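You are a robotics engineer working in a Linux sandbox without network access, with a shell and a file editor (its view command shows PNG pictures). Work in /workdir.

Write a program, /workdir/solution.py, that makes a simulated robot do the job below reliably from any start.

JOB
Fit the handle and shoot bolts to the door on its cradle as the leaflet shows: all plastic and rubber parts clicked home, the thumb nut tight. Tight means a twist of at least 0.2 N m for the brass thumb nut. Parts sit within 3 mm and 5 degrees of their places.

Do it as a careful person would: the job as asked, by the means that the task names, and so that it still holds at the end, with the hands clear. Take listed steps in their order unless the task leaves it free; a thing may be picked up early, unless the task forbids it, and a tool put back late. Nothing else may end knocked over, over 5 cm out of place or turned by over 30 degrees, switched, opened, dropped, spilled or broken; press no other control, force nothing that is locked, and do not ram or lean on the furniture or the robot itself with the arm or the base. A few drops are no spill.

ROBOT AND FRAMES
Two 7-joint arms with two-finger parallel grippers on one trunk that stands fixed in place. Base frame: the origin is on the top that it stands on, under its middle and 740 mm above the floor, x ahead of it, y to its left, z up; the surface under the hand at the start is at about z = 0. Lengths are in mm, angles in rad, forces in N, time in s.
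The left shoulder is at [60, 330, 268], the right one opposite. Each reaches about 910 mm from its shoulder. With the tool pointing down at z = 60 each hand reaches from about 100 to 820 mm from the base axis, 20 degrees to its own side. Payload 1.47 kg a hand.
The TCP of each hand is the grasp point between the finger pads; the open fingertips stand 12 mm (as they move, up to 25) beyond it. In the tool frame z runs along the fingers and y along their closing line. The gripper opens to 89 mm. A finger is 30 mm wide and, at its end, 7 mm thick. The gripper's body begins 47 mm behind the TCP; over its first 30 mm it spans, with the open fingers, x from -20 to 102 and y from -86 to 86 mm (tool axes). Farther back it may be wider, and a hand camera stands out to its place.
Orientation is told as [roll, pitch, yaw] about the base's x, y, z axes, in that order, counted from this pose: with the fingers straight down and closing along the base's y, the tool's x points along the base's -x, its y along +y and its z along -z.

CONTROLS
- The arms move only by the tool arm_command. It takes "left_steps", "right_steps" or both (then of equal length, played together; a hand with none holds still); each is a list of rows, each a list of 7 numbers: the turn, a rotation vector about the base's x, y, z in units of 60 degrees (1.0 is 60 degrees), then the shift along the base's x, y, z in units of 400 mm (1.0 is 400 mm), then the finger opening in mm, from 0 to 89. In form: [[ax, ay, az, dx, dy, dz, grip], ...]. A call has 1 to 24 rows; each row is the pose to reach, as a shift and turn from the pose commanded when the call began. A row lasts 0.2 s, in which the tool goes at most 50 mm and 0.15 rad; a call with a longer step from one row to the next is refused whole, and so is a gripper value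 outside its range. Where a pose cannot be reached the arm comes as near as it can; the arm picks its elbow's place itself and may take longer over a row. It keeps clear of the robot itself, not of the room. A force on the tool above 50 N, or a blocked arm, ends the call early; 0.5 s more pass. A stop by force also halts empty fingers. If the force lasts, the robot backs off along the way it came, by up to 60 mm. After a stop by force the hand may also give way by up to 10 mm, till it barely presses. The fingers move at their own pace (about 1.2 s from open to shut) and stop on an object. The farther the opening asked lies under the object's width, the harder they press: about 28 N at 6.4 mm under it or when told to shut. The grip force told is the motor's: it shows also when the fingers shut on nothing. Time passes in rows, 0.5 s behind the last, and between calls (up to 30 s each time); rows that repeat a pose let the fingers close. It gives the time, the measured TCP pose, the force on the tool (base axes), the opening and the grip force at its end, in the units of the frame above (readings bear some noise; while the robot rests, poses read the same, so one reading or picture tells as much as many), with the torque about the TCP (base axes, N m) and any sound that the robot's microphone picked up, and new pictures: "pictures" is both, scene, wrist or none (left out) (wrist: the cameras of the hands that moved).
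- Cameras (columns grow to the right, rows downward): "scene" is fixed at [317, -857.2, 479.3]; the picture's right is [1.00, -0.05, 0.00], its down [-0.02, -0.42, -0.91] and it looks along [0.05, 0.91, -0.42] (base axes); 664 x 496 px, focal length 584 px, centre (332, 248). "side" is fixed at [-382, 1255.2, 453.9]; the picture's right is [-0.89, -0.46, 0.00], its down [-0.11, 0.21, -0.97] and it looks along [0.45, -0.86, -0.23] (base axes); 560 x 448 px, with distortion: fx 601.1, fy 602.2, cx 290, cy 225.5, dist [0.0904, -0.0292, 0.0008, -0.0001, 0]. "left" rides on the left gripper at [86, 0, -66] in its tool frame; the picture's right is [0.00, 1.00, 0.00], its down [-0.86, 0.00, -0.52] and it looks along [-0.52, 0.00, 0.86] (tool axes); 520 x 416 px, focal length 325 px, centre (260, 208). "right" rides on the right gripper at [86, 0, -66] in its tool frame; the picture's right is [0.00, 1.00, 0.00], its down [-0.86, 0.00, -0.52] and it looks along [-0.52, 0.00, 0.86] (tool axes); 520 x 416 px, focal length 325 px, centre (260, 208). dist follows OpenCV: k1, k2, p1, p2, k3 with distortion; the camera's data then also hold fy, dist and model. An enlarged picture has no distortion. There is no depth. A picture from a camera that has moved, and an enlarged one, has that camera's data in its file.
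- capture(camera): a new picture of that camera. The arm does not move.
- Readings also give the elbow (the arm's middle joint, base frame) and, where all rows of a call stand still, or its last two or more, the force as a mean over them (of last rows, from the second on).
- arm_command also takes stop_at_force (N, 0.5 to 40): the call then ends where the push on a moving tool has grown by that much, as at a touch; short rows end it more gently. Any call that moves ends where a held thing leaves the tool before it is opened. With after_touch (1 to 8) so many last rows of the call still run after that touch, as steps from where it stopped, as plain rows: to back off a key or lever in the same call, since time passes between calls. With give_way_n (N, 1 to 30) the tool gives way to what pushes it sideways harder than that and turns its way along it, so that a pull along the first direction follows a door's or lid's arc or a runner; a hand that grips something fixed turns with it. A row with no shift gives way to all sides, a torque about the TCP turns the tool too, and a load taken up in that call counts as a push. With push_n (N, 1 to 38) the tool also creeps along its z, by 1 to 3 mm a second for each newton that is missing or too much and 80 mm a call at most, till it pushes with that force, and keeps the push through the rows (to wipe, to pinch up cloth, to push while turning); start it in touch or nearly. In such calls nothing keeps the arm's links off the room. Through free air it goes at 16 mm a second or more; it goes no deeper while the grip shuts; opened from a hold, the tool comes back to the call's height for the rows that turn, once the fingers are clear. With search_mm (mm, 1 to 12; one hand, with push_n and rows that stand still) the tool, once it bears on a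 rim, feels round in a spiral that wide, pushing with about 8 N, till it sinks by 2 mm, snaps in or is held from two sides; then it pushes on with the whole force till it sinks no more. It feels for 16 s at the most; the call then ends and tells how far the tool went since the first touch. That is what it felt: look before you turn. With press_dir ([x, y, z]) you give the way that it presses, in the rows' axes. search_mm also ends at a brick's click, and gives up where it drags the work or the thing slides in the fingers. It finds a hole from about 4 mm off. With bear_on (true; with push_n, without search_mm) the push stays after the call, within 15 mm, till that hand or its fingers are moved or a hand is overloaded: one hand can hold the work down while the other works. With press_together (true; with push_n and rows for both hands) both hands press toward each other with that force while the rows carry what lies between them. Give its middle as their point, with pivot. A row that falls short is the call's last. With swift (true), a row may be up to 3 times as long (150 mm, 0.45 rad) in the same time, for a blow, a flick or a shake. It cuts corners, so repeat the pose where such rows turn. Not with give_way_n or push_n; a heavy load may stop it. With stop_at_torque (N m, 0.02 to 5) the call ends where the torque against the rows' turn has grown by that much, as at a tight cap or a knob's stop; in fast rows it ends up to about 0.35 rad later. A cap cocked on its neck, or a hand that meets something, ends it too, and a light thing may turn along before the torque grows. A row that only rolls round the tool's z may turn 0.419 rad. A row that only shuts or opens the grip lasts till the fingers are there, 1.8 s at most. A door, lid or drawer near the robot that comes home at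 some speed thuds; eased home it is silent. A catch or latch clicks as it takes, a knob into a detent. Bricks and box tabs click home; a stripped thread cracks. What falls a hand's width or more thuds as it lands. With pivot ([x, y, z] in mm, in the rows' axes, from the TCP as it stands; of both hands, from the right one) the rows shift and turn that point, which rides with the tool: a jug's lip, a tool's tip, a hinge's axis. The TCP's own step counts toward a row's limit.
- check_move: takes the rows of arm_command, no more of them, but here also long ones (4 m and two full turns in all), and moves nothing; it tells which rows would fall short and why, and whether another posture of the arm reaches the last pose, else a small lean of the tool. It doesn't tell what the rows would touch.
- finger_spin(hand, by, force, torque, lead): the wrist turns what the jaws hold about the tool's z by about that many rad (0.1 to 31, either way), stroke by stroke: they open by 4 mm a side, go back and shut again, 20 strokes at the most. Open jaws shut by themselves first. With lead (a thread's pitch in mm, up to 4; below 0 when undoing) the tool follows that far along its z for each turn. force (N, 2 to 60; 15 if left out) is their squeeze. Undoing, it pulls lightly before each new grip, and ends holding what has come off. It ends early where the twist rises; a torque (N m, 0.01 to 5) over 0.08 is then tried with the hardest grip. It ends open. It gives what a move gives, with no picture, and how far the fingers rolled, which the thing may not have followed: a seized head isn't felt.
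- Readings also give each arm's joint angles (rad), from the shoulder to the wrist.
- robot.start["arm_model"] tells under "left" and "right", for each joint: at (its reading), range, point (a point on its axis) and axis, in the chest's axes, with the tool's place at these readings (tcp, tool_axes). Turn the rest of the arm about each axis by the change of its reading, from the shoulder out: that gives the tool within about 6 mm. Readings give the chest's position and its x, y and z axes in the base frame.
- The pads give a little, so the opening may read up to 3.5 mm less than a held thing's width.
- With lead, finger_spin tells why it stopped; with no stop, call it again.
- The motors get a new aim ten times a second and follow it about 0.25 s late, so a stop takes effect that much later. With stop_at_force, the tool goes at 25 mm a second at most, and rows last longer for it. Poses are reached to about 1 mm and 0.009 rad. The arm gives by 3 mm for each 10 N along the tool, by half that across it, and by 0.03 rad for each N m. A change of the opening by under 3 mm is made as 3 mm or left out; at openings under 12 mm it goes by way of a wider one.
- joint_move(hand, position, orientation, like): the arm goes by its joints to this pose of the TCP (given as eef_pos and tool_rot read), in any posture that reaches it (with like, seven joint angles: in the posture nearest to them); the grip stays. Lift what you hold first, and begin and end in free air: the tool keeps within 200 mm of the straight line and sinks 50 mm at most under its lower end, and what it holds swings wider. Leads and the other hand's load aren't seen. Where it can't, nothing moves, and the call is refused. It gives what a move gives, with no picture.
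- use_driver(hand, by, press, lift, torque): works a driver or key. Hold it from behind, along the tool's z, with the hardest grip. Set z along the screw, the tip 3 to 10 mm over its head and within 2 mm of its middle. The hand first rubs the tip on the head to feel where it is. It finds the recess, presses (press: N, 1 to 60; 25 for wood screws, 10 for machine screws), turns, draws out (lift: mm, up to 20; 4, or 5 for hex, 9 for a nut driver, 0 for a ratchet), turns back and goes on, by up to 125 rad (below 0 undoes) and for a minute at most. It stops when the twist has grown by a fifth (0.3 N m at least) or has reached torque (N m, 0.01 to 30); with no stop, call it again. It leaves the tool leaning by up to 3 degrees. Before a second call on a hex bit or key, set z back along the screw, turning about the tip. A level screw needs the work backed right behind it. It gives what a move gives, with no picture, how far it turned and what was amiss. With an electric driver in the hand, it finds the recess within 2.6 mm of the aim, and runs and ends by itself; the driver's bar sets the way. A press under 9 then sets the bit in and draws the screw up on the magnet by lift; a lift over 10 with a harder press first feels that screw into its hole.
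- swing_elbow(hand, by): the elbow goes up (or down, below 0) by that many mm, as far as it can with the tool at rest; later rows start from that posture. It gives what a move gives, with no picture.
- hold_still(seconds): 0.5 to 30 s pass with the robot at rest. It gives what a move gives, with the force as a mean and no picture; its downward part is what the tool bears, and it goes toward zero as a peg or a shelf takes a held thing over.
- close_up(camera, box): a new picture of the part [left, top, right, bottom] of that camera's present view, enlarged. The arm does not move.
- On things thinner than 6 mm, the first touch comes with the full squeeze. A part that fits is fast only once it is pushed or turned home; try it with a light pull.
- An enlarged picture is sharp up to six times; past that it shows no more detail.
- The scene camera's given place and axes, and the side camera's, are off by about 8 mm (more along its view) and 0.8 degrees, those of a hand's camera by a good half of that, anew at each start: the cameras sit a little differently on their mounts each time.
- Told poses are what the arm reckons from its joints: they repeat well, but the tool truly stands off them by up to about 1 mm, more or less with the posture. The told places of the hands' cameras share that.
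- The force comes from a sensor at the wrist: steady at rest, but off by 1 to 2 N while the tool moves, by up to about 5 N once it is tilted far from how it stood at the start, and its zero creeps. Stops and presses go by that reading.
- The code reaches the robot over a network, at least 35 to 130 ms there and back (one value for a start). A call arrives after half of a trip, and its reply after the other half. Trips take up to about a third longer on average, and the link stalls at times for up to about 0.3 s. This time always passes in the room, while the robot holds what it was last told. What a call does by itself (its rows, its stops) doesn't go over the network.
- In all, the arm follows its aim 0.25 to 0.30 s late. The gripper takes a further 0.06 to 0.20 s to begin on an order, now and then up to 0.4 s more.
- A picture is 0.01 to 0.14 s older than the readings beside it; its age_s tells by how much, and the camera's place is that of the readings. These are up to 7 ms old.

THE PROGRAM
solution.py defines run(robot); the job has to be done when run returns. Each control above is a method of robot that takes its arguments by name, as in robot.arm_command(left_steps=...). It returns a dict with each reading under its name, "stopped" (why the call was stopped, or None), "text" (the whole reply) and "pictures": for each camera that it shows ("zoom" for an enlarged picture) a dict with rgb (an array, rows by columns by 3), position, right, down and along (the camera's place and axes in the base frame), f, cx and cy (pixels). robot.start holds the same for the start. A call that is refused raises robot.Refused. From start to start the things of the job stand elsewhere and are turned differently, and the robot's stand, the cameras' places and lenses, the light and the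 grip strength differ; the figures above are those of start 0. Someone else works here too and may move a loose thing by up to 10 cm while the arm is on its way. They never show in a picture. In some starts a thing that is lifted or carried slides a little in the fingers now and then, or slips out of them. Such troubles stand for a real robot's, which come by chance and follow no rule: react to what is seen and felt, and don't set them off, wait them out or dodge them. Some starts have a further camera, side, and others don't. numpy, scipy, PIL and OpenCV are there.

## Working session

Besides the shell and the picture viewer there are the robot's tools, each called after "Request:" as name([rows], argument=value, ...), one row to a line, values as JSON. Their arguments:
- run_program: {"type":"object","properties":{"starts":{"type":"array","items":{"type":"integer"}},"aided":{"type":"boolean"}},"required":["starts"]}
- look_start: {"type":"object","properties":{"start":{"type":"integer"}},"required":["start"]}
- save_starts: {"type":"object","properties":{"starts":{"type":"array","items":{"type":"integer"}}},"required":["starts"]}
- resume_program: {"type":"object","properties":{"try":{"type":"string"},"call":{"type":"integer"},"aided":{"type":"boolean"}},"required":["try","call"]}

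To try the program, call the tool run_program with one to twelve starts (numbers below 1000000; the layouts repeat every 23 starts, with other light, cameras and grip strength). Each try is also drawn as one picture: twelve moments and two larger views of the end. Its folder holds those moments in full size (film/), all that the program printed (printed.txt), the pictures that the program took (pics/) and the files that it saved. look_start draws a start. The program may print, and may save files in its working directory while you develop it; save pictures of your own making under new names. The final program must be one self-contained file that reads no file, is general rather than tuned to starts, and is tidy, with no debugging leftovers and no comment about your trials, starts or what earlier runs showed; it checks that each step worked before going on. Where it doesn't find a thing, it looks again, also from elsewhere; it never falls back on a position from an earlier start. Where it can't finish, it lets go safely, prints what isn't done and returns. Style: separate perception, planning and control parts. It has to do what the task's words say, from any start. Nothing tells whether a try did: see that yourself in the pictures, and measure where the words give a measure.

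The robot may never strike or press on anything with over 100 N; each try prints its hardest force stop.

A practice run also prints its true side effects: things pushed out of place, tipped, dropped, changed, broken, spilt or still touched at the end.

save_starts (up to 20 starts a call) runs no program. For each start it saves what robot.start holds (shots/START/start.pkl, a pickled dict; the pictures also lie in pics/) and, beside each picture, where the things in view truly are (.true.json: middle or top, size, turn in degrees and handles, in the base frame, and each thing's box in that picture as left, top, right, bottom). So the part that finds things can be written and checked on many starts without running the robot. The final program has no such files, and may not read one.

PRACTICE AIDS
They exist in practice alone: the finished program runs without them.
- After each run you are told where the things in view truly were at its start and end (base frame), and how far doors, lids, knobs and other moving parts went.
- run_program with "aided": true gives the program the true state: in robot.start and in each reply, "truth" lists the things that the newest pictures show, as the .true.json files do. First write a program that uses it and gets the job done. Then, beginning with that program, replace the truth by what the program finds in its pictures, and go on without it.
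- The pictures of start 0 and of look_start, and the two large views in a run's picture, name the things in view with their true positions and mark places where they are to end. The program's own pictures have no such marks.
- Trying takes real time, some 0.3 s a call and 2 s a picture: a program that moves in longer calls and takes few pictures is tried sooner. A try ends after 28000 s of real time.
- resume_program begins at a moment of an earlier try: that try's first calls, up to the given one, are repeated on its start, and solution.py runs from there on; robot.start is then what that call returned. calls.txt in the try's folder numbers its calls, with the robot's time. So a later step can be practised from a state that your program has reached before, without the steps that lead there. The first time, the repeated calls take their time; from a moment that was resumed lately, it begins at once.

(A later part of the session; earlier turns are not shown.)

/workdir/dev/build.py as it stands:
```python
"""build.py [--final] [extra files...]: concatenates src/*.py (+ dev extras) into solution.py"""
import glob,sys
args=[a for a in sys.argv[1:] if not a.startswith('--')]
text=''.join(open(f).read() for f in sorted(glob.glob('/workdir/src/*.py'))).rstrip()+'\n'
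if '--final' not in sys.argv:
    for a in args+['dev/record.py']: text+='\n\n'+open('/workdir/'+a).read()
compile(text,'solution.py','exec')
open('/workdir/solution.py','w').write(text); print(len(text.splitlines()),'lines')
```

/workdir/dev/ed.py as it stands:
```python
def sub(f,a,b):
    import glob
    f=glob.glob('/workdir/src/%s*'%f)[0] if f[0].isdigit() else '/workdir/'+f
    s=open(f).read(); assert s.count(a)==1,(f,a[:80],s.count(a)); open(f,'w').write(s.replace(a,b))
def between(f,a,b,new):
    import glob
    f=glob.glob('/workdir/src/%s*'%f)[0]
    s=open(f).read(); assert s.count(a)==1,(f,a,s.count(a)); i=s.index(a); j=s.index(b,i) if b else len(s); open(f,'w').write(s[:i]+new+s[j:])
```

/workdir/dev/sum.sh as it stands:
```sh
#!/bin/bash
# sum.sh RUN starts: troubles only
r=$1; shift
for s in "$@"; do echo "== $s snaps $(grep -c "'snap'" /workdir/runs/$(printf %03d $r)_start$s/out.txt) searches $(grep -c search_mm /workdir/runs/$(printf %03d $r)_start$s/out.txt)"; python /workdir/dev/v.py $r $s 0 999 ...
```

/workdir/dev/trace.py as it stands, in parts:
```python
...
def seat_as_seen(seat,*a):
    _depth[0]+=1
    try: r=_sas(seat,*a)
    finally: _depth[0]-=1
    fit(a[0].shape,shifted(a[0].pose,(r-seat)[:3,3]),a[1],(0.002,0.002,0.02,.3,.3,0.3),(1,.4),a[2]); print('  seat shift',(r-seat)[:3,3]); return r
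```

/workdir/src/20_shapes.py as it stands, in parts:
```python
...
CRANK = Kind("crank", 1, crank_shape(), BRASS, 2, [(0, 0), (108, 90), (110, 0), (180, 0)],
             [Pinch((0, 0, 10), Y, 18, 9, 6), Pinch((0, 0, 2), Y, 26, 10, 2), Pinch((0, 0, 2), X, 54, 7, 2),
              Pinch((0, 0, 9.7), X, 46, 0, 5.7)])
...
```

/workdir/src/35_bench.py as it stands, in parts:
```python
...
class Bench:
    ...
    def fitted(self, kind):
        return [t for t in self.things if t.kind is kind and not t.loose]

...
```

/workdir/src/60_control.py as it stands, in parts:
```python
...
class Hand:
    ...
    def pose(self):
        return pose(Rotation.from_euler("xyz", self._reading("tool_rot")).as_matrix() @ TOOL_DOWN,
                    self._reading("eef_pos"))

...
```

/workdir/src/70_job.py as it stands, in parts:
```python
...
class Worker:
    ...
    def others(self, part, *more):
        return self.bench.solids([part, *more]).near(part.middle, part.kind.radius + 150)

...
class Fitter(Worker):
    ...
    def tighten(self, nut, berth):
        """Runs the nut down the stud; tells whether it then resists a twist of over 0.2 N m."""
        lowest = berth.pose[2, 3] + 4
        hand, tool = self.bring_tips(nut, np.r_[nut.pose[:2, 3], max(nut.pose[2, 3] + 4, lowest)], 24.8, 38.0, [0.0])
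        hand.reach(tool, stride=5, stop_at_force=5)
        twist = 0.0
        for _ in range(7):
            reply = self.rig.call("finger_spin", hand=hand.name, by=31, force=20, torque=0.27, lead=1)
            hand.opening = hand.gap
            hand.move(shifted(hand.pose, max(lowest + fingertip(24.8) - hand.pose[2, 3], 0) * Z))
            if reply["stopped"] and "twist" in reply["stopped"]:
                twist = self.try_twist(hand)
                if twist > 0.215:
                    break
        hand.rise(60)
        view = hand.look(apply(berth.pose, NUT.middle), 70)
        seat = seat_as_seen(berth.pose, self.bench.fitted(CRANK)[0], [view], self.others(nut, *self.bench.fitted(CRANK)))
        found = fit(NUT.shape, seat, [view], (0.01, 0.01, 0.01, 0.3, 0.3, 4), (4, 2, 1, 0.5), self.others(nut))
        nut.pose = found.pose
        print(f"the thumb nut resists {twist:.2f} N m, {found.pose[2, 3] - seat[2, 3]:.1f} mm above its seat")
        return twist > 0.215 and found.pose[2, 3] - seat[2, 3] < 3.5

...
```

```bash
cd /workdir && cat src/35_bench.py
```

```text
FLAT = (0.001, 0.001, 0.05, 6, 6, 0.5)
RESTING = (0.015, 0.015, 0.2, 3, 3, 0.2)
FREE = (0.3, 0.3, 0.3, 4, 4, 4)


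def tones(colours):
    """Redness, yellowness and lightness, on scales that don't depend on the exposure."""
    red, green, blue = np.moveaxis(np.log(colours + 5.0), -1, 0)
    return np.stack([red - green, green - blue, np.log(colours.mean(axis=-1) + 5)], axis=-1)


def outline_share(kind, T, view, others=None):
    """The share of a part's outline along which a view shows its colour inside and another outside."""
    points, tangents = edges_in_sight(kind.shape, T, view, others)
    step = unit(np.cross(tangents, points - view.eye)) * max(1.0, 2.3 * view.pixel_size(T[:3, 3]))
    body = kind.shape.solids.placed(T)
    ahead, behind = (body.hide(2 * (points + k * step) - view.eye, view.eye) for k in (1, -1))
    rim = ahead != behind
    if rim.sum() < 6:
        return 0.0
    inward = np.where(ahead[rim, None], step[rim], -step[rim])
    inside, outside = (tones(view.colours(points[rim] + k * inward)) for k in (1, -1))
    distinct = np.linalg.norm(inside - outside, axis=1) > 0.13
    inside[:, 2] -= outside[:, 2]
    return float(np.mean(distinct & np.all((inside > kind.colour.low) & (inside < kind.colour.high), axis=1)))


def blobs(kind, view, count):
    """Pixels where something of a part's size and colour stands out from its ground, the clearest first."""
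    cell = kind.radius / 6
    small, free = view.shrunk(min(view.pixel_size(view.on_level(view.size / 2, 10)[0]) / cell, 1.0))
    ground = cv2.medianBlur(np.clip(small, 0, 255).astype(np.uint8), 25)
    tone = tones(cv2.GaussianBlur(small, (0, 0), 1.6))
    tone[..., 2] -= tones(ground)[..., 2]
    fits = np.all((tone > np.subtract(kind.colour.low, 0.08)) & (tone < np.add(kind.colour.high, 0.08)), axis=2)
    tone[..., :2] -= tones(ground)[..., :2]
    response = np.maximum(tone @ kind.colour.contrast, 0).astype(np.float32) * fits
    response = (cv2.GaussianBlur(response, (0, 0), 2.0) - cv2.GaussianBlur(response, (0, 0), 6.0)) * free
    rows, columns = np.nonzero((response > 0.07) & (response == cv2.dilate(response, np.ones((9, 9)))))
    order = np.argsort(-response[rows, columns])[:count]
    return (np.c_[columns, rows][order] + 0.5) * view.size / small.shape[1::-1] - 0.5


def best_fit(shape, poses, views, slack, reaches, others=None):
    fits = [fit(shape, T, views, slack, reaches, others) for T in poses]
    return max(fits, key=lambda f: f.score * f.seen / (f.seen + 25), default=Fit(np.eye(4), 0.0, 0))


def likeliest(kind, poses, views, slack, reaches, others):
    """Of the fits of a part that begin at some poses, the one that edges, colour and room bear out best."""
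    def weight(found):
        share = np.mean([outline_share(kind, found.pose, view, others) for view in views])
        sunk = np.mean(others.clearance(apply(found.pose, kind.shape.points)) < -1.5)
        shown = found.seen / (found.seen + 2 * kind.radius * len(views))
        return found.score * (0.6 + share) * shown * max(1 - 5 * sunk, 0.6)

    return max((fit(kind.shape, T, views, slack, reaches, others) for T in poses), key=weight)


def find_flat(shape, views, centre, half_x, half_y, yaws, others=None, cell=3.0):
    """Looks in a region of the bench for a thing that stands flat."""
    poses = []
    for view in views:
        shifts = grid((0, 0, 0), half_x, half_y, cell)
        shifts = shifts[view.covers(shifts + centre, -100)]
        if len(shifts):
            poses += search(shape, [at(*centre, yaw) for yaw in yaws], view, shifts, cell, 2)
    return best_fit(shape, poses, views, FLAT, (2 * cell, cell, 1.5, 0.8), others)


def find_door(view, centre, half_x, half_y):
    """Looks for the door around a point, allowing for a camera that sits off its told place."""
    guesses = [at(*centre, yaw) for yaw in np.arange(-4, 5) * 0.05]
    poses = search(DOOR, guesses, view, grid((0, 0, 0), half_x, half_y, 4.0), 4.0, 2)
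    return best_fit(DOOR, poses, [view], (0.03, 0.03, 0.05, 8, 8, 15), (8, 5, 3, 1.5, 0.8))


def door_misfit(T, seat):
    """How far any point of the door is from its place, along any axis."""
    return np.abs(apply(T, DOOR.points) - apply(seat, DOOR.points)).max()


def guesses_at(kind, rests, view, pixel, ground):
    """Poses of a part whose middle shows at a pixel, for each way to lie on the ground."""
    step = min(0.26, 5 / kind.radius)
    placed = [(T, view.on_level(pixel, ground + apply(T, kind.middle)[2])[0]) for T in rests]
    return [shifted(spun, (x, y, ground)) for T, (x, y, _) in placed for spun in kind.spun(T, step)]


def merit(kind, T, views, others):
    """How well the views that show a place bear out a part there, by its edges and by its colour."""
    marks, others = [(0.0, 1e-3)], others.near(apply(T, kind.middle), kind.radius + 100)
    for view in views:
        if view.covers(apply(T, kind.middle)):
            poses = search(kind.shape, [T], view, grid((0, 0, 0), 7, 7, 1.0), 1.0, 1)
            found = best_fit(kind.shape, poses, [view], RESTING, (1.5,), others)
            share = outline_share(kind, found.pose, view, others)
            marks.append((found.score * share * min(found.seen / 70, 1), found.seen))
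    marks, weights = np.transpose(marks)
    return float(np.average(marks, weights=weights))


def pose_from_one(kind, hint, view, others):
    """The pose of a part that lies in a usual way near a hinted pose, from a close view."""
    cell, poses = max(kind.radius / 40, 0.7), [hint]
    pixel, shifts = view.project(apply(hint, kind.middle)), grid((0, 0, 0), 18 * cell, 18 * cell, cell)
    levels, counts = np.unique(others.level_under(apply(hint, kind.shape.points) + 8 * Z).round(), return_counts=True)
    for ground in levels[np.argsort(-counts)[:3]]:
        poses += search(kind.shape, guesses_at(kind, kind.rests, view, pixel, ground), view, shifts, cell, 3)
    return likeliest(kind, poses, [view], RESTING, (3, 1.5, 0.8, 0.4), others)


def pose_from_two(kind, hints, views, others):
    """The pose of a part that lies in any way near the first of some hinted poses, from two close views."""
    point, cell = apply(hints[0], kind.middle), max(kind.radius / 30, 0.7)
    tilts = np.radians({BOLT: (0, 6, 12, 20), WASHER: (0, 15, 30, 45)}.get(kind, np.arange(0, 181, 22.5)))
    rests = [kind.lying(tilt, azimuth) for tilt in tilts for azimuth in (
        np.arange(0, 2 * PI / kind.folds, 0.45 / max(np.sin(tilt), 0.05)) if kind.folds else [PI / 2])]
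    guesses = [shifted(T, point - apply(T, kind.middle))
               for rest in rests for T in kind.spun(rest, min(0.26, 7 / kind.radius))]
    poses = list(hints)
    for first, second in (views, views[::-1]):
        ray = unit(point - first.eye)
        along = (np.arange(-25, 26)[:, None, None] * cell * ray + grid((0, 0, 0), cell, cell, cell)).reshape(-1, 3)
        for T in search(kind.shape, guesses, first, grid((0, 0, 0), 12 * cell, 12 * cell, cell), cell, 6):
            poses += search(kind.shape, [T], second, along, cell, 1)
    return likeliest(kind, poses, views, FREE, (4 * cell, 2.5 * cell, 1.5 * cell, 0.5), others)


def pose_in_hand(kind, T, tool, view):
    """The pose of a held part that was gripped at T, but may have slid between the fingers.

    One view hardly tells how far off the part is, so a slide is taken to go down and out of the fingers.
    """
    closing, ray = tool[:3, 1], T[:3, 3] - view.eye
    ray = unit(ray - (ray @ closing) * closing)
    pads = pose(np.c_[np.cross(closing, ray), closing, ray], apply(tool, (0, 0, 18)))
    fall = unit(tool[:3, 2] - Z) @ pads[:3, :3]

    def slide(distance_seen):
        """The shift, in the axes of the pads, that shows as so long across the view."""
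        beyond = max(distance_seen * np.sign(fall[0]) - 1.3, 0)
        return np.array([distance_seen, 0, beyond * fall[2] / max(abs(fall[0]), 0.5)])

    def settle(guess, turning):
        found = fit(kind.shape, guess, [view], (0.015, turning, 0.015, 1.5, 1, 1.2), (2.5, 1.2, 0.5),
                    frame=pose(pads[:3, :3], (guess @ inverse(T) @ pads)[:3, 3]))
        shift = (inverse(pads) @ found.pose @ inverse(T) @ pads)[:3, 3]
        return found._replace(pose=shifted(found.pose, (slide(shift[0])[2] - shift[2]) * ray))

    def weight(found):
        way = distance(found.pose @ inverse(T) @ pads, pads)
        share = outline_share(kind, found.pose, view)
        return found.score * np.sqrt(found.seen) * (0.6 + share) / (1 + (way / 25) ** 2)

    firm = settle(T, 0.008)
    if firm.score > 0.55 and kind.misfit(firm.pose, T) < 1.8:
        return firm
    guesses = [pads @ pose(turn(a * Y), aside * Y) @ inverse(pads) @ T
               for a in np.arange(-8, 9) * 0.08 for aside in (-1.2, 0, 1.2)]
    shifts = np.array([slide(way) for way in np.arange(-14, 15) * 0.7]) @ pads[:3, :3].T
    slid = max((settle(guess, 0.1) for guess in [firm.pose] + search(kind.shape, guesses, view, shifts, 0.7, 5)),
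               key=weight)
    return slid if weight(slid) > 1.2 * weight(firm) else firm


def seat_as_seen(seat, anchor, views, others):
    """A seat, shifted to where the views show the thing that it belongs to."""
    def shift(found):
        return (found.pose @ inverse(anchor.pose) @ seat - seat)[:3, 3] * (1, 1, 0)

    slack = (0.002, 0.002, 0.01 if anchor.kind is None else 0.03, 1.5, 1.5, 0.3)
    fits = [fit(anchor.shape, shifted(anchor.pose, aside), views, slack, (2, 1, 0.4), others)
            for aside in grid((0, 0, 0), 2.4, 2.4, 2.4)]
    found = max(fits, key=lambda f: f.score * f.seen / (f.seen + 25) / (1 + (np.linalg.norm(shift(f)) / 5) ** 2))
    trusted = found.score > 0.3 and found.seen > 20 and np.linalg.norm(shift(found)) < 6
    return shifted(seat, shift(found)) if trusted else seat


class Thing:
    """A shape at a pose. A part has a kind, and is loose till it is fitted."""

    def __init__(self, shape, T, kind=None, score=1.0):
        self.shape, self.pose, self.kind, self.score = shape, T, kind, score
        self.loose = kind is not None
        self.views = []  # close views that show the part where it is now
        self.failures = 0

    @property
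    def middle(self):
        return apply(self.pose, self.kind.middle if self.kind else (0, 0, 0))

    @property
    def solids(self):
        return self.shape.solids.placed(self.pose)


def lies_over(thing, part):
    """Whether a part lies on the cradle or in the door, as the thing may be, or close to where the door is held."""
    return bool(np.all(np.abs(apply(inverse(thing.pose), part.middle)[:2]) < (76, 196)))


class Bench:
    """What is known of the things on the bench."""

    def __init__(self):
        self.clear()

    def clear(self):
        self.things, self.dismissed = [], []
        self.door = self.cradle = self.board = None
        self.foreign = robot_room() + unexplored_room()

    def add(self, *arguments):
        self.things.append(Thing(*arguments))
        return self.things[-1]

    def fitted(self, kind):
        return [t for t in self.things if t.kind is kind and not t.loose]

    def sightings(self, kind):
        """The loose parts of a kind that may be there, the surest first."""
        return sorted((t for t in self.things if t.kind is kind and t.loose), key=lambda t: -t.score)

    def loose(self, kinds=KINDS):
        """The surest sightings, as many of each kind as are still to be fitted."""
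        return [t for kind in kinds for t in self.sightings(kind)[:kind.count - len(self.fitted(kind))]]

    def solids(self, without=(), loose=True):
        things = [t for t in self.things if not t.loose] + (self.loose() if loose else [])
        return Solids(body for t in things if t not in without for body in t.solids.bodies) + self.foreign

    def in_work_place(self, points):
        """Which points lie on this job's stretch of the bench, clear of the things that aren't part of it."""
        offsets = points[:, 1] - self.cradle.pose[1, 3]
        clear = self.foreign.clearance(points * (1, 1, 0) + 10 * Z) > 4
        return clear & (offsets > -610) & (offsets < 520) & (points[:, 0] > -40)

    def dismiss(self, part):
        self.things.remove(part)
        self.dismissed.append(part)

    def _rivals(self, kind, middle):
        """The sightings that can't be true if a part of this kind has its middle there."""
        return [t for t in self.things if t.kind and (t.kind is kind or max(kind.radius, t.kind.radius) < 35)
                and np.linalg.norm(t.middle - middle) < 0.6 * min(kind.radius + t.kind.radius, 50)]

    def drop_doubles(self, part):
        doubles = [t for t in self._rivals(part.kind, part.middle) if t.loose and t is not part and t.score < 0.5]
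        doubles += [t for t in self.sightings(part.kind) if t is not part and np.linalg.norm(t.middle - part.middle) < 8]
        self.things = [t for t in self.things if t not in doubles]

    def _on_mark(self, point):
        """Whether a label or a hole lies there that can pass for a part."""
        marks = [apply(self.cradle.pose, (59, y, 0)) for y in range(-24, 25, 12)]
        marks += [apply(self.door.pose, (SPINDLE_X, 0, 0))]
        marks += [apply(self.board.pose, (30, 54, 0))] if self.board else []
        return any(np.linalg.norm((mark - point)[:2]) < 13 for mark in marks)

    def note(self, kind, T, views, others):
        """Takes a sighting of a part, unless something surer is known to be there."""
        middle = apply(T, kind.middle)
        usual = abs(T[2, 2] - kind.rests[0][2, 2]) < 0.2
        doubts = sum(t.kind is kind and np.linalg.norm(t.middle - middle) < 15 for t in self.dismissed)
        score = merit(kind, T, views, others) * (1.0 if usual else 0.75) * 0.5 ** (doubts + self._on_mark(middle))
        rivals = self._rivals(kind, middle)
        if score > 0.17 and all(t.loose and t.score < score for t in rivals):
            self.things = [t for t in self.things if t not in rivals]
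            self.add(kind.shape, T, kind, score)

    def find_fixtures(self, views):
        """Finds the things that stand still around the cradle."""
        x, y, _ = self.cradle.pose[:3, 3]
        self.foreign = robot_room() + next_bench_room().placed(at(y=y))
        square, others = (-0.05, 0, 0.05), self.solids()
        for centre, half_y in (((570, y - 40, 0), 200), ((540, y + 800, 0), 250)):
            found = find_flat(LEAFLET, views, centre, 90, half_y, np.arange(-3, 4) * 0.04, cell=4.0)
            if found.score > 0.3:
                self.foreign += LEAFLET.solids.placed(found.pose)
            else:
                self.foreign += LEAFLET.solids.placed(at(530, centre[1]))
        found = find_flat(OTHER_KIT, views, (x + 30, y + 600, 0), 120, 170, square)
        if found.score > 0.35:
            self.foreign += other_kit_room().placed(found.pose)
        found = find_flat(BOARD, views, (x + 20, y - 320, 0), 100, 120, square, others)
        if found.score > 0.3:
            self.board = self.add(BOARD, found.pose)
        found = find_flat(RACK, views, (330, y + 310, 0), 230, 120, np.arange(-12, 13) * 0.05, others)
        if found.score > 0.3:
            self.add(RACK, found.pose)

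    def _blob_poses(self, kind, view, fixed):
        """Poses of a small part that may explain the spots of its colour in a view."""
        raised, tried = fixed.placed(at(z=6)), 0
        for pixel in blobs(kind, view, 60):
            point = raised.first_hit(view.on_level(pixel, 6), view.eye)
            known = [t for t in self.things if t.kind and t.score > 0.55
                     and np.linalg.norm(view.project(t.middle) - pixel) * view.pixel_size(t.middle) < 11]
            if known or not self.in_work_place(point)[0] or tried >= kind.count + 7:
                continue
            tried, cell = tried + 1, max(view.pixel_size(point[0]), 0.9)
            near = fixed.near(point[0], 110)
            guesses = guesses_at(kind, kind.rests, view, pixel, near.level_under(point[0]))
            poses = search(kind.shape, guesses, view, grid((0, 0, 0), kind.radius / 2, kind.radius / 2, cell), cell, 3)
            yield best_fit(kind.shape, poses, [view], RESTING, (2.5, 1.2), near)

    def _edge_poses(self, kind, view, fixed, levels, rests):
        """Poses of a part that match the edges anywhere in a view."""
        cell = float(np.clip(kind.radius / 10, 1.2, 3.0))
        corners = view.on_level(view.size * np.array([(0.5, 0.5), (0, 0), (1, 1)]), 0)
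        half = min(np.linalg.norm(corners[1:] - corners[0], axis=1).max(), 450)
        coarse = grid(corners[0], half, half, 5 * cell)
        coarse = coarse[self.in_work_place(coarse)]
        ground = fixed.level_under(coarse + 90 * Z)
        for level in levels:
            shifts = coarse[(np.abs(ground - level) < 13) & view.covers(coarse + level * Z, 5)] - corners[0]
            shifts = (shifts[:, None] + grid((0, 0, 0), 2 * cell, 2 * cell, cell)).reshape(-1, 3)
            guesses = [shifted(T, corners[0] + level * Z)
                       for rest in rests for T in kind.spun(rest, 2 * cell / kind.radius)]
            for T in search(kind.shape, guesses, view, shifts, cell, 2 * kind.count + 2) if len(shifts) else ():
                yield fit(kind.shape, T, [view], (0.02, 0.02, 0.1, 6, 6, 0.5), (2 * cell, cell, 1.2), fixed)

    def scan(self, views, kinds, thorough=False):
        """Notes the loose parts of these kinds that the views show."""
        fixed = self.solids(loose=False)
        for rack in [t for t in self.things if t.shape is RACK and BOLT in kinds]:
            for y in (-23, 23):
                poses = [rack.pose @ at(0, y, 17.1, yaw) @ at(-BOLT.middle[0]) for yaw in (0, PI)]
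                self.note(BOLT, best_fit(BOLT.shape, poses, views, FLAT, (5, 3, 1.5, 0.8)).pose, views, fixed)
        for kind, view in itertools.product(kinds, views):
            wanting = len([t for t in self.loose([kind]) if t.score > 0.4]) + len(self.fitted(kind)) < kind.count
            fits = [self._blob_poses(kind, view, fixed)] if kind in SMALL_KINDS else []
            if wanting and thorough:
                levels = (0, 17, CRADLE_TOP + 20) if kind is BOLT else (0, BOARD_TOP, CRADLE_TOP + 2)
                fits.append(self._edge_poses(kind, view, fixed, levels, kind.rests))
            elif wanting and not fits:
                fits.append(self._edge_poses(kind, view, fixed, (17 if kind is BOLT else 0,), kind.rests[:1]))
            for found in itertools.chain(*fits):
                if found.score > 0.3 and found.seen > 25:
                    self.note(kind, found.pose, views, fixed)
```

```bash
cd /workdir/dev && cat > e35.py <<'EOF'
from ed import *
sub('70','''        seat = seat_as_seen(berth.pose, self.bench.fitted(CRANK)[0], [view], self.others(nut, *self.bench.fitted(CRANK)))
''','''        axis = pose(berth.pose[:3, :3], np.r_[berth.anchor.pose[:2, 3], berth.pose[2, 3]])
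        seat = seat_as_seen(axis, berth.anchor, [view], self.others(nut, berth.anchor))
''')
EOF
PYTHONPATH=. python e35.py && cd .. && python dev/build.py dev/trace.py
```

```text
2668 lines
```

Request:
run_program(starts=[11,32,24,25,27,29])

```text
start 11: the program ran to its end; ended at 1169 s after 656 calls; force stops 0; side effects: none; picture: runs/033_start11/film.png
truly, at the start (base frame, mm): door handle middle [568.0, 248.0, 43.0], turned 175.0 degrees; loft door panel middle [456.0, -44.0, 13.0], turned -88.0 degrees; bolt crank middle [236.0, 305.0, 8.0], turned 117.0 degrees; shoot bolt middle [185.0, 228.0, 19.0], turned 0.0 degrees; shoot bolt middle [185.0, 182.0, 19.0], turned 0.0 degrees; spindle washer middle [397.0, -326.0, 23.0], turned -92.0 degrees; spindle bush middle [492.0, -382.0, 7.0], turned -30.0 degrees; push-on clip middle [330.0, -70.0, 18.0], turned -24.0 degrees; door buffer middle [404.0, -497.0, 8.0], turned 149.0 degrees; push-on clip middle [205.0, -200.0, 18.0], turned -118.0 degrees; door buffer middle [312.0, -557.0, 8.0], turned 6.0 degrees; bolt guide middle [366.0, -548.0, 7.0], turned 86.0 degrees; bolt guide middle [174.0, -153.0, 7.0], turned 159.0 degrees; bolt guide middle [96.0, -459.0, 7.0], turned -48.0 degrees; bolt guide middle [507.0, -323.0, 7.0], turned 107.0 degrees; brass thumb nut middle [196.0, -535.0, 7.0], turned 160.0 degrees
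truly, at the end (base frame, mm): door handle middle [260.0, -106.0, 55.0], turned -91.0 degrees; loft door panel middle [279.0, -75.0, 65.0], turned -90.0 degrees; bolt crank middle [261.0, -75.0, 74.0], turned 89.0 degrees; shoot bolt middle [281.0, -170.0, 72.0], turned -90.0 degrees; shoot bolt middle [241.0, 20.0, 72.0], turned 90.0 degrees; spindle washer middle [261.0, -75.0, 83.0], turned 14.0 degrees; spindle bush middle [261.0, -75.0, 59.0], turned -14.0 degrees; push-on clip middle [281.0, -76.0, 80.0], turned -70.0 degrees; door buffer middle [322.0, 75.0, 69.0], turned -146.0 degrees; push-on clip middle [241.0, -75.0, 80.0], turned -146.0 degrees; door buffer middle [322.0, -225.0, 69.0], turned 135.0 degrees; bolt guide middle [241.0, -5.0, 73.0], turned -90.0 degrees; bolt guide middle [281.0, -215.0, 73.0], turned 91.0 degrees; bolt guide middle [241.0, 65.0, 73.0], turned -90.0 degrees; bolt guide middle [281.0, -145.0, 73.0], turned 90.0 degrees; brass thumb nut middle [260.0, -75.0, 91.0], turned -172.0 degrees

END calls 656 sim 1168.5 real 1100 cpu 114

start 32: the program ran to its end; ended at 1236 s after 702 calls; force stops 0; side effects: none; picture: runs/033_start32/film.png
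truly, at the start (base frame, mm): door handle middle [448.0, 216.0, 43.0], turned -102.0 degrees; loft door panel middle [451.0, -93.0, 13.0], turned -87.0 degrees; bolt crank middle [109.0, 185.0, 8.0], turned 111.0 degrees; shoot bolt middle [298.0, 219.0, 19.0], turned -7.0 degrees; shoot bolt middle [293.0, 173.0, 19.0], turned -7.0 degrees; spindle washer middle [358.0, -329.0, 23.0], turned -93.0 degrees; spindle bush middle [201.0, -545.0, 7.0], turned -77.0 degrees; push-on clip middle [130.0, -116.0, 6.0], turned 93.0 degrees; door buffer middle [317.0, -525.0, 8.0], turned 67.0 degrees; push-on clip middle [267.0, -390.0, 20.0], turned 84.0 degrees; door buffer middle [383.0, -570.0, 8.0], turned 65.0 degrees; bolt guide middle [542.0, -478.0, 7.0], turned -100.0 degrees; bolt guide middle [597.0, -307.0, 7.0], turned 46.0 degrees; bolt guide middle [151.0, -235.0, 7.0], turned -43.0 degrees; bolt guide middle [510.0, -345.0, 7.0], turned -138.0 degrees; brass thumb nut middle [476.0, -478.0, 7.0], turned -2.0 degrees
truly, at the end (base frame, mm): door handle middle [260.0, -106.0, 55.0], turned -90.0 degrees; loft door panel middle [279.0, -75.0, 65.0], turned -90.0 degrees; bolt crank middle [260.0, -75.0, 74.0], turned 87.0 degrees; shoot bolt middle [240.0, 21.0, 72.0], turned 90.0 degrees; shoot bolt middle [280.0, -170.0, 72.0], turned -90.0 degrees; spindle washer middle [260.0, -74.0, 83.0], turned -5.0 degrees; spindle bush middle [260.0, -75.0, 60.0], turned -68.0 degrees; push-on clip middle [240.0, -73.0, 80.0], turned 64.0 degrees; door buffer middle [322.0, -224.0, 69.0], turned -35.0 degrees; push-on clip middle [280.0, -76.0, 80.0], turned -24.0 degrees; door buffer middle [320.0, 76.0, 69.0], turned -144.0 degrees; bolt guide middle [239.0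, 65.0, 73.0], turned 90.0 degrees; bolt guide middle [280.0, -145.0, 73.0], turned 90.0 degrees; bolt guide middle [281.0, -215.0, 73.0], turned 90.0 degrees; bolt guide middle [240.0, -5.0, 73.0], turned 91.0 degrees; brass thumb nut middle [260.0, -75.0, 91.0], turned 101.0 degrees

END calls 702 sim 1236.2 real 1233 cpu 158

start 24: the program ran to its end; ended at 1409 s after 831 calls; force stops 0; side effects: none; picture: runs/033_start24/film.png
truly, at the start (base frame, mm): door handle middle [381.0, 114.0, 43.0], turned 117.0 degrees; loft door panel middle [445.0, -166.0, 13.0], turned -89.0 degrees; bolt crank middle [297.0, 222.0, 8.0], turned -99.0 degrees; shoot bolt middle [187.0, 131.0, 19.0], turned 20.0 degrees; shoot bolt middle [203.0, 88.0, 19.0], turned 20.0 degrees; spindle washer middle [410.0, -436.0, 23.0], turned -90.0 degrees; spindle bush middle [177.0, -627.0, 7.0], turned 162.0 degrees; push-on clip middle [502.0, -420.0, 6.0], turned 119.0 degrees; door buffer middle [104.0, -541.0, 8.0], turned 37.0 degrees; push-on clip middle [470.0, -384.0, 6.0], turned 123.0 degrees; door buffer middle [160.0, -541.0, 8.0], turned -117.0 degrees; bolt guide middle [143.0, -156.0, 7.0], turned 171.0 degrees; bolt guide middle [339.0, -395.0, 7.0], turned 78.0 degrees; bolt guide middle [168.0, -372.0, 7.0], turned -162.0 degrees; bolt guide middle [463.0, -571.0, 7.0], turned -167.0 degrees; brass thumb nut middle [529.0, -506.0, 7.0], turned 156.0 degrees
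truly, at the end (base frame, mm): door handle middle [260.0, -207.0, 55.0], turned -90.0 degrees; loft door panel middle [279.0, -175.0, 65.0], turned -90.0 degrees; bolt crank middle [260.0, -175.0, 74.0], turned -91.0 degrees; shoot bolt middle [241.0, -80.0, 72.0], turned 90.0 degrees; shoot bolt middle [281.0, -270.0, 72.0], turned -90.0 degrees; spindle washer middle [260.0, -175.0, 83.0], turned 16.0 degrees; spindle bush middle [260.0, -175.0, 60.0], turned 163.0 degrees; push-on clip middle [240.0, -175.0, 80.0], turned 168.0 degrees; door buffer middle [322.0, -325.0, 69.0], turned 90.0 degrees; push-on clip middle [280.0, -175.0, 80.0], turned 165.0 degrees; door buffer middle [321.0, -25.0, 69.0], turned 173.0 degrees; bolt guide middle [240.0, -105.0, 73.0], turned 90.0 degrees; bolt guide middle [240.0, -35.0, 73.0], turned 91.0 degrees; bolt guide middle [281.0, -245.0, 73.0], turned 90.0 degrees; bolt guide middle [281.0, -315.0, 73.0], turned 89.0 degrees; brass thumb nut middle [260.0, -175.0, 91.0], turned -107.0 degrees

END calls 831 sim 1409.1 real 1391 cpu 173

start 25: the program ran to its end; ended at 2431 s after 1916 calls; force stops 0; side effects: none; picture: runs/033_start25/film.png
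truly, at the start (base frame, mm): door handle middle [543.0, 363.0, 43.0], turned -163.0 degrees; loft door panel middle [444.0, 34.0, 13.0], turned -91.0 degrees; bolt crank middle [129.0, 45.0, 8.0], turned -171.0 degrees; shoot bolt middle [283.0, 308.0, 19.0], turned -1.0 degrees; shoot bolt middle [282.0, 262.0, 19.0], turned -1.0 degrees; spindle washer middle [432.0, -238.0, 23.0], turned -93.0 degrees; spindle bush middle [508.0, -320.0, 7.0], turned -103.0 degrees; push-on clip middle [172.0, -275.0, 6.0], turned -169.0 degrees; door buffer middle [577.0, -259.0, 8.0], turned 154.0 degrees; push-on clip middle [326.0, -457.0, 6.0], turned -100.0 degrees; door buffer middle [154.0, -100.0, 8.0], turned -167.0 degrees; bolt guide middle [101.0, -63.0, 7.0], turned 167.0 degrees; bolt guide middle [426.0, -459.0, 7.0], turned 70.0 degrees; bolt guide middle [104.0, -144.0, 7.0], turned 97.0 degrees; bolt guide middle [179.0, -5.0, 7.0], turned -12.0 degrees; brass thumb nut middle [502.0, -258.0, 7.0], turned 110.0 degrees
truly, at the end (base frame, mm): door handle middle [260.0, -6.0, 55.0], turned -90.0 degrees; loft door panel middle [279.0, 25.0, 65.0], turned -90.0 degrees; bolt crank middle [260.0, 25.0, 74.0], turned 90.0 degrees; shoot bolt middle [241.0, 120.0, 72.0], turned 90.0 degrees; shoot bolt middle [280.0, -69.0, 72.0], turned -90.0 degrees; spindle washer middle [260.0, 25.0, 83.0], turned 48.0 degrees; spindle bush middle [260.0, 25.0, 59.0], turned -56.0 degrees; push-on clip middle [280.0, 25.0, 80.0], turned 160.0 degrees; door buffer middle [321.0, -125.0, 69.0], turned 94.0 degrees; push-on clip middle [240.0, 25.0, 80.0], turned 34.0 degrees; door buffer middle [322.0, 175.0, 69.0], turned -151.0 degrees; bolt guide middle [240.0,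 95.0, 73.0], turned -91.0 degrees; bolt guide middle [280.0, -45.0, 73.0], turned -90.0 degrees; bolt guide middle [241.0, 165.0, 73.0], turned -91.0 degrees; bolt guide middle [280.0, -115.0, 73.0], turned 90.0 degrees; brass thumb nut middle [260.0, 25.0, 91.0], turned 19.0 degrees

END calls 1916 sim 2431.1 real 2365 cpu 374

start 27: the program ran to its end; ended at 1157 s after 674 calls; force stops 0; side effects: none; picture: runs/033_start27/film.png
truly, at the start (base frame, mm): door handle middle [465.0, -91.0, 43.0], turned -101.0 degrees; loft door panel middle [446.0, -357.0, 13.0], turned -89.0 degrees; bolt crank middle [132.0, -224.0, 8.0], turned -165.0 degrees; shoot bolt middle [310.0, -28.0, 19.0], turned 6.0 degrees; shoot bolt middle [315.0, -74.0, 19.0], turned 6.0 degrees; spindle washer middle [410.0, -636.0, 23.0], turned -90.0 degrees; spindle bush middle [525.0, -764.0, 7.0], turned -118.0 degrees; push-on clip middle [162.0, -697.0, 6.0], turned 87.0 degrees; door buffer middle [100.0, -764.0, 8.0], turned 108.0 degrees; push-on clip middle [483.0, -602.0, 6.0], turned -141.0 degrees; door buffer middle [357.0, -589.0, 8.0], turned -173.0 degrees; bolt guide middle [333.0, -826.0, 7.0], turned -52.0 degrees; bolt guide middle [414.0, -596.0, 7.0], turned 65.0 degrees; bolt guide middle [79.0, -598.0, 7.0], turned -136.0 degrees; bolt guide middle [20.0, -491.0, 7.0], turned -101.0 degrees; brass thumb nut middle [291.0, -521.0, 19.0], turned 144.0 degrees
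truly, at the end (base frame, mm): door handle middle [260.0, -406.0, 55.0], turned -91.0 degrees; loft door panel middle [279.0, -375.0, 65.0], turned -90.0 degrees; bolt crank middle [261.0, -375.0, 74.0], turned 90.0 degrees; shoot bolt middle [241.0, -280.0, 72.0], turned 90.0 degrees; shoot bolt middle [281.0, -469.0, 72.0], turned -90.0 degrees; spindle washer middle [260.0, -374.0, 83.0], turned -150.0 degrees; spindle bush middle [261.0, -375.0, 59.0], turned -133.0 degrees; push-on clip middle [281.0, -375.0, 80.0], turned 84.0 degrees; door buffer middle [322.0, -525.0, 69.0], turned -160.0 degrees; push-on clip middle [241.0, -374.0, 80.0], turned -171.0 degrees; door buffer middle [322.0, -225.0, 69.0], turned -167.0 degrees; bolt guide middle [241.0, -235.0, 73.0], turned -90.0 degrees; bolt guide middle [281.0, -445.0, 73.0], turned -90.0 degrees; bolt guide middle [241.0, -305.0, 73.0], turned 90.0 degrees; bolt guide middle [281.0, -515.0, 73.0], turned 90.0 degrees; brass thumb nut middle [260.0, -375.0, 91.0], turned 113.0 degrees

END calls 674 sim 1157.3 real 1109 cpu 134

start 29: the program ran to its end; ended at 1167 s after 842 calls; force stops 1, the hardest at 66 N; side effects: none; picture: runs/033_start29/film.png
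truly, at the start (base frame, mm): door handle middle [486.0, 272.0, 43.0], turned 116.0 degrees; loft door panel middle [449.0, 23.0, 13.0], turned -89.0 degrees; bolt crank middle [124.0, 235.0, 8.0], turned 40.0 degrees; shoot bolt middle [315.0, 317.0, 19.0], turned -4.0 degrees; shoot bolt middle [311.0, 271.0, 19.0], turned -4.0 degrees; spindle washer middle [393.0, -234.0, 23.0], turned -91.0 degrees; spindle bush middle [176.0, 51.0, 7.0], turned -125.0 degrees; push-on clip middle [237.0, 50.0, 18.0], turned -94.0 degrees; door buffer middle [491.0, -195.0, 8.0], turned -67.0 degrees; push-on clip middle [582.0, -336.0, 6.0], turned 1.0 degrees; door buffer middle [117.0, -173.0, 8.0], turned 110.0 degrees; bolt guide middle [363.0, -456.0, 7.0], turned 118.0 degrees; bolt guide middle [514.0, -341.0, 7.0], turned 56.0 degrees; bolt guide middle [175.0, -91.0, 10.0], turned 163.0 degrees; bolt guide middle [224.0, -452.0, 7.0], turned -160.0 degrees; brass thumb nut middle [279.0, -233.0, 21.0], turned 134.0 degrees
truly, at the end (base frame, mm): door handle middle [369.0, 9.0, 42.0], turned -96.0 degrees; loft door panel middle [251.0, 19.0, 46.0], turned -131.0 degrees; bolt crank middle [124.0, 235.0, 8.0], turned 40.0 degrees; shoot bolt middle [616.0, -458.0, 2.0], turned -120.0 degrees; shoot bolt middle [579.0, 403.0, 2.0], turned 60.0 degrees; spindle washer middle [393.0, -234.0, 23.0], turned -91.0 degrees; spindle bush middle [266.0, 22.0, 45.0], turned 179.0 degrees; push-on clip middle [110.0, 127.0, 6.0], turned -94.0 degrees; door buffer middle [491.0, -195.0, 8.0], turned -67.0 degrees; push-on clip middle [582.0, -336.0, 6.0], turned 1.0 degrees; door buffer middle [117.0, -173.0, 8.0], turned 110.0 degrees; bolt guide middle [363.0, -456.0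, 7.0], turned 118.0 degrees; bolt guide middle [514.0, -341.0, 7.0], turned 56.0 degrees; bolt guide middle [172.0, -92.0, 10.0], turned 163.0 degrees; bolt guide middle [224.0, -452.0, 7.0], turned -160.0 degrees; brass thumb nut middle [279.0, -233.0, 21.0], turned 134.0 degrees

END calls 842 sim 1166.8 real 1051 cpu 219
```

```bash
cd /workdir; bash dev/sum.sh 33 29 | head -150
```

```text
== 29 snaps 1 searches 1
#74 t125.4 arm_c {saf: 3} l 107.1,127.8,29.3 0.001,0.315,-0.258 F0.2,-0.3,0.7 g13.7/28 STOP 2 (left hand): F {'head pan, tilt': [-0.185, 1.087]}
#93 t161.4 arm_c {saf: 3} l 260.9,25.8,97.1 0.0,0.0,0.002 F0.2,-0.1,-1.5 g8.0/28 STOP 4 (left hand): F {'head pan, tilt': [-0.185, 1.087]}
#96 t164.9 arm_c {saf: 3} l 260.1,25.5,90.8 0.003,0.0,0.002 F0.1,-1.4,-2.1 g8.0/29 STOP 2 (left hand): F {'head pan, tilt': [-0.185, 1.087]}
#123 t211.9 arm_c  l 439.6,203.0,141.0 0.007,-0.001,-3.124 F0.0,0.1,-0.1 g0.0/23 r 450.7,-155.7,141.3 -0.014,0.004,0.009 F-0.9,-0.1,-4.1 g6.8/28 STOP 
#124 t216.6 arm_c {saf: 6} l 439.7,202.3,50.3 0.007,-0.003,-3.124 F0.1,0.1,0.9 g0.0/23 r 450.0,-156.9,49.5 -0.014,0.004,0.01 F0.0,1.0,-3.9 g2.5/24 STO
219 the door met something on its way
#161 t273.3 arm_c {saf: 8} l 274.8,204.4,87.0 0.002,-0.019,3.136 F0.3,-1.2,-1.7 g2.1/25 r 275.2,-153.5,88.7 0.002,0.007,-0.005 F0.2,1.6,-0.7 g2.1/25 S
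#162 t274.4 arm_c {saf: 8} l 273.8,204.1,86.8 -0.002,-0.012,3.136 F0.2,-1.7,-1.4 g2.1/25 r 274.5,-153.4,89.6 0.0,0.0,-0.005 F0.8,1.2,-3.0 g2.1/25 STOP
#188 t311.4 arm_c {saf: 3} r 253.0,27.9,92.9 0.0,0.0,2.881 F0.0,-1.5,1.7 g9.7/28 STOP 11 (right hand): F {'head pan, tilt': [-0.185, 1.087]}
#201 t325.6 arm_c {saf: 3} r 448.6,32.4,81.9 -0.005,-0.003,1.838 F0.6,0.4,-6.1 g8.0/26 STOP 2 (right hand): F {'head pan, tilt': [-0.185, 1.087]}
328 the fingers don't hold the bush as they should
#218 t349.0 arm_c {saf: 3} r 260.5,31.0,117.1 0.009,0.0,-1.569 F-0.3,-0.1,0.0 g25.3/28 STOP 6 (right hand): F {'head pan, tilt': [-0.185, 1.087], 'hea
#221 t353.2 arm_c {saf: 3} r 260.5,30.6,97.2 0.009,0.0,-1.569 F-0.3,-0.1,0.6 g25.3/28 STOP 7 (right hand): F {'head pan, tilt': [-0.185, 1.087]}
375   < inspect False 1.8s
384   < inspect False 2.1s
394   < inspect False 2.4s
      2 409   < inspect False 2.0s
440 == make_room bush@[264.1 19.8 49.9 y-101.4 t55.2] (B[260.6 26.2 58.0 y0.1 t0.0])
446   < inspect False 1.8s
453 == make_room bush@[334.2 187.6 12.8 y-99.2 t90.0] (B[260.6 26.2 58.0 y0.1 t0.0])
460   < inspect False 1.8s
468 == make_room bush@[333.9 187.5 12.8 y-99.3 t90.0] (B[260.6 26.2 58.0 y0.1 t0.0])
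      2 476 == make_room bush@[334.8 189.0 15.9 y-46.8 t82.6] (B[260.6 26.2 58.0 y0.1 t0.0])
#384 t543.0 arm_c {saf: 3} r 630.4,-434.5,27.5 0.002,0.176,-2.094 F0.1,-0.5,0.0 g12.0/28 STOP 2 (right hand): F {'head pan, tilt': [-0.185, 1.087]}
545 == make_room bush@[334.8 189.0 15.9 y-46.8 t82.6] (B[260.6 26.2 58.0 y0.1 t0.0])
545   < shove None 0.5s
545   < shove False 0.5s
545 no way was found to take the bush
557   < inspect False 1.8s
568   < inspect False 2.1s
580   < inspect False 1.9s
595   < inspect False 2.0s
623   < inspect False 2.2s
639   < inspect False 2.0s
      2 652   < inspect False 1.9s
690   < inspect False 1.8s
715   < inspect False 1.5s
732   < inspect False 1.7s
      3 748   < inspect False 2.0s
      3 798   < inspect False 1.8s
851 == make_room bush@[-20.8 40.1 11.9 y-152.0 t89.8] (B[260.6 26.2 58.0 y0.1 t0.0])
865 == make_room bush@[-17.8 30.8 -0.2 y30.6 t138.9] (B[260.6 26.2 58.0 y0.1 t0.0])
865   < shove None 0.5s
865   < shove False 0.5s
865 no way was found to take the bush
888 == make_room bush@[-10.2 33.2 -1.0 y17.5 t139.9] (B[260.6 26.2 58.0 y0.1 t0.0])
888   < shove None 0.4s
888   < shove False 0.5s
888 no way was found to take the bush
906 == make_room bush@[-11.5 32.3 -2.0 y17.1 t139.8] (B[260.6 26.2 58.0 y0.1 t0.0])
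906   < shove None 0.4s
906   < shove False 0.4s
906 no way was found to take the bush
925 == make_room bush@[-11.5 32.5 -1.3 y17.7 t140.2] (B[260.6 26.2 58.0 y0.1 t0.0])
925   < shove None 0.4s
925   < shove False 0.4s
925 no way was found to take the bush
944 == make_room bush@[-10.5 33.0 -1.1 y17.0 t139.8] (B[260.6 26.2 58.0 y0.1 t0.0])
944   < shove None 0.4s
944   < shove False 0.4s
944 no way was found to take the bush
965 == make_room bush@[-9.0 34.5 -0.2 y16.6 t139.7] (B[260.6 26.2 58.0 y0.1 t0.0])
965   < shove None 0.5s
965   < shove False 0.5s
965 no way was found to take the bush
987 == make_room bush@[-9.7 33.7 -0.7 y17.0 t139.9] (B[260.6 26.2 58.0 y0.1 t0.0])
987   < shove None 0.4s
987   < shove False 0.4s
987 no way was found to take the bush
1010 == make_room bush@[-9.9 33.5 -0.7 y17.9 t139.9] (B[260.6 26.2 58.0 y0.1 t0.0])
1010   < shove None 0.4s
1010   < shove False 0.4s
1010 no way was found to take the bush
1029 == make_room bush@[-9.0 34.1 -0.7 y16.3 t139.4] (B[260.6 26.2 58.0 y0.1 t0.0])
1029   < shove None 0.4s
1029   < shove False 0.5s
1029 no way was found to take the bush
1051 == make_room bush@[-9.7 33.6 -0.8 y17.8 t139.8] (B[260.6 26.2 58.0 y0.1 t0.0])
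1051   < shove None 0.4s
1051   < shove False 0.4s
1051 no way was found to take the bush
1073 == make_room bush@[-10.1 33.5 -0.8 y18.0 t140.0] (B[260.6 26.2 58.0 y0.1 t0.0])
1073   < shove None 0.4s
1073   < shove False 0.4s
1073 no way was found to take the bush
1095 == make_room bush@[-9.1 34.2 -0.3 y16.7 t139.8] (B[260.6 26.2 58.0 y0.1 t0.0])
1095   < shove None 0.5s
1095   < shove False 0.5s
1095 no way was found to take the bush
1114 == make_room bush@[-8.3 33.8 -1.1 y15.0 t139.0] (B[260.6 26.2 58.0 y0.1 t0.0])
1114   < shove None 0.5s
1114   < shove False 0.5s
1114 no way was found to take the bush
1134 == make_room bush@[-11.1 32.8 -0.9 y18.1 t139.9] (B[260.6 26.2 58.0 y0.1 t0.0])
1134   < shove None 0.5s
1134   < shove False 0.5s
1134 no way was found to take the bush
1156 == make_room bush@[-9.8 33.7 -0.6 y16.6 t139.8] (B[260.6 26.2 58.0 y0.1 t0.0])
1156   < shove None 0.5s
1156   < shove False 0.5s
1156 no way was found to take the bush
1156 fitting a bush failed again and again
1167 NOT DONE: click the bush home; put the crank on the spindle; put the shoot bolts on their pins; click the clips home; click the guides home; put 
```

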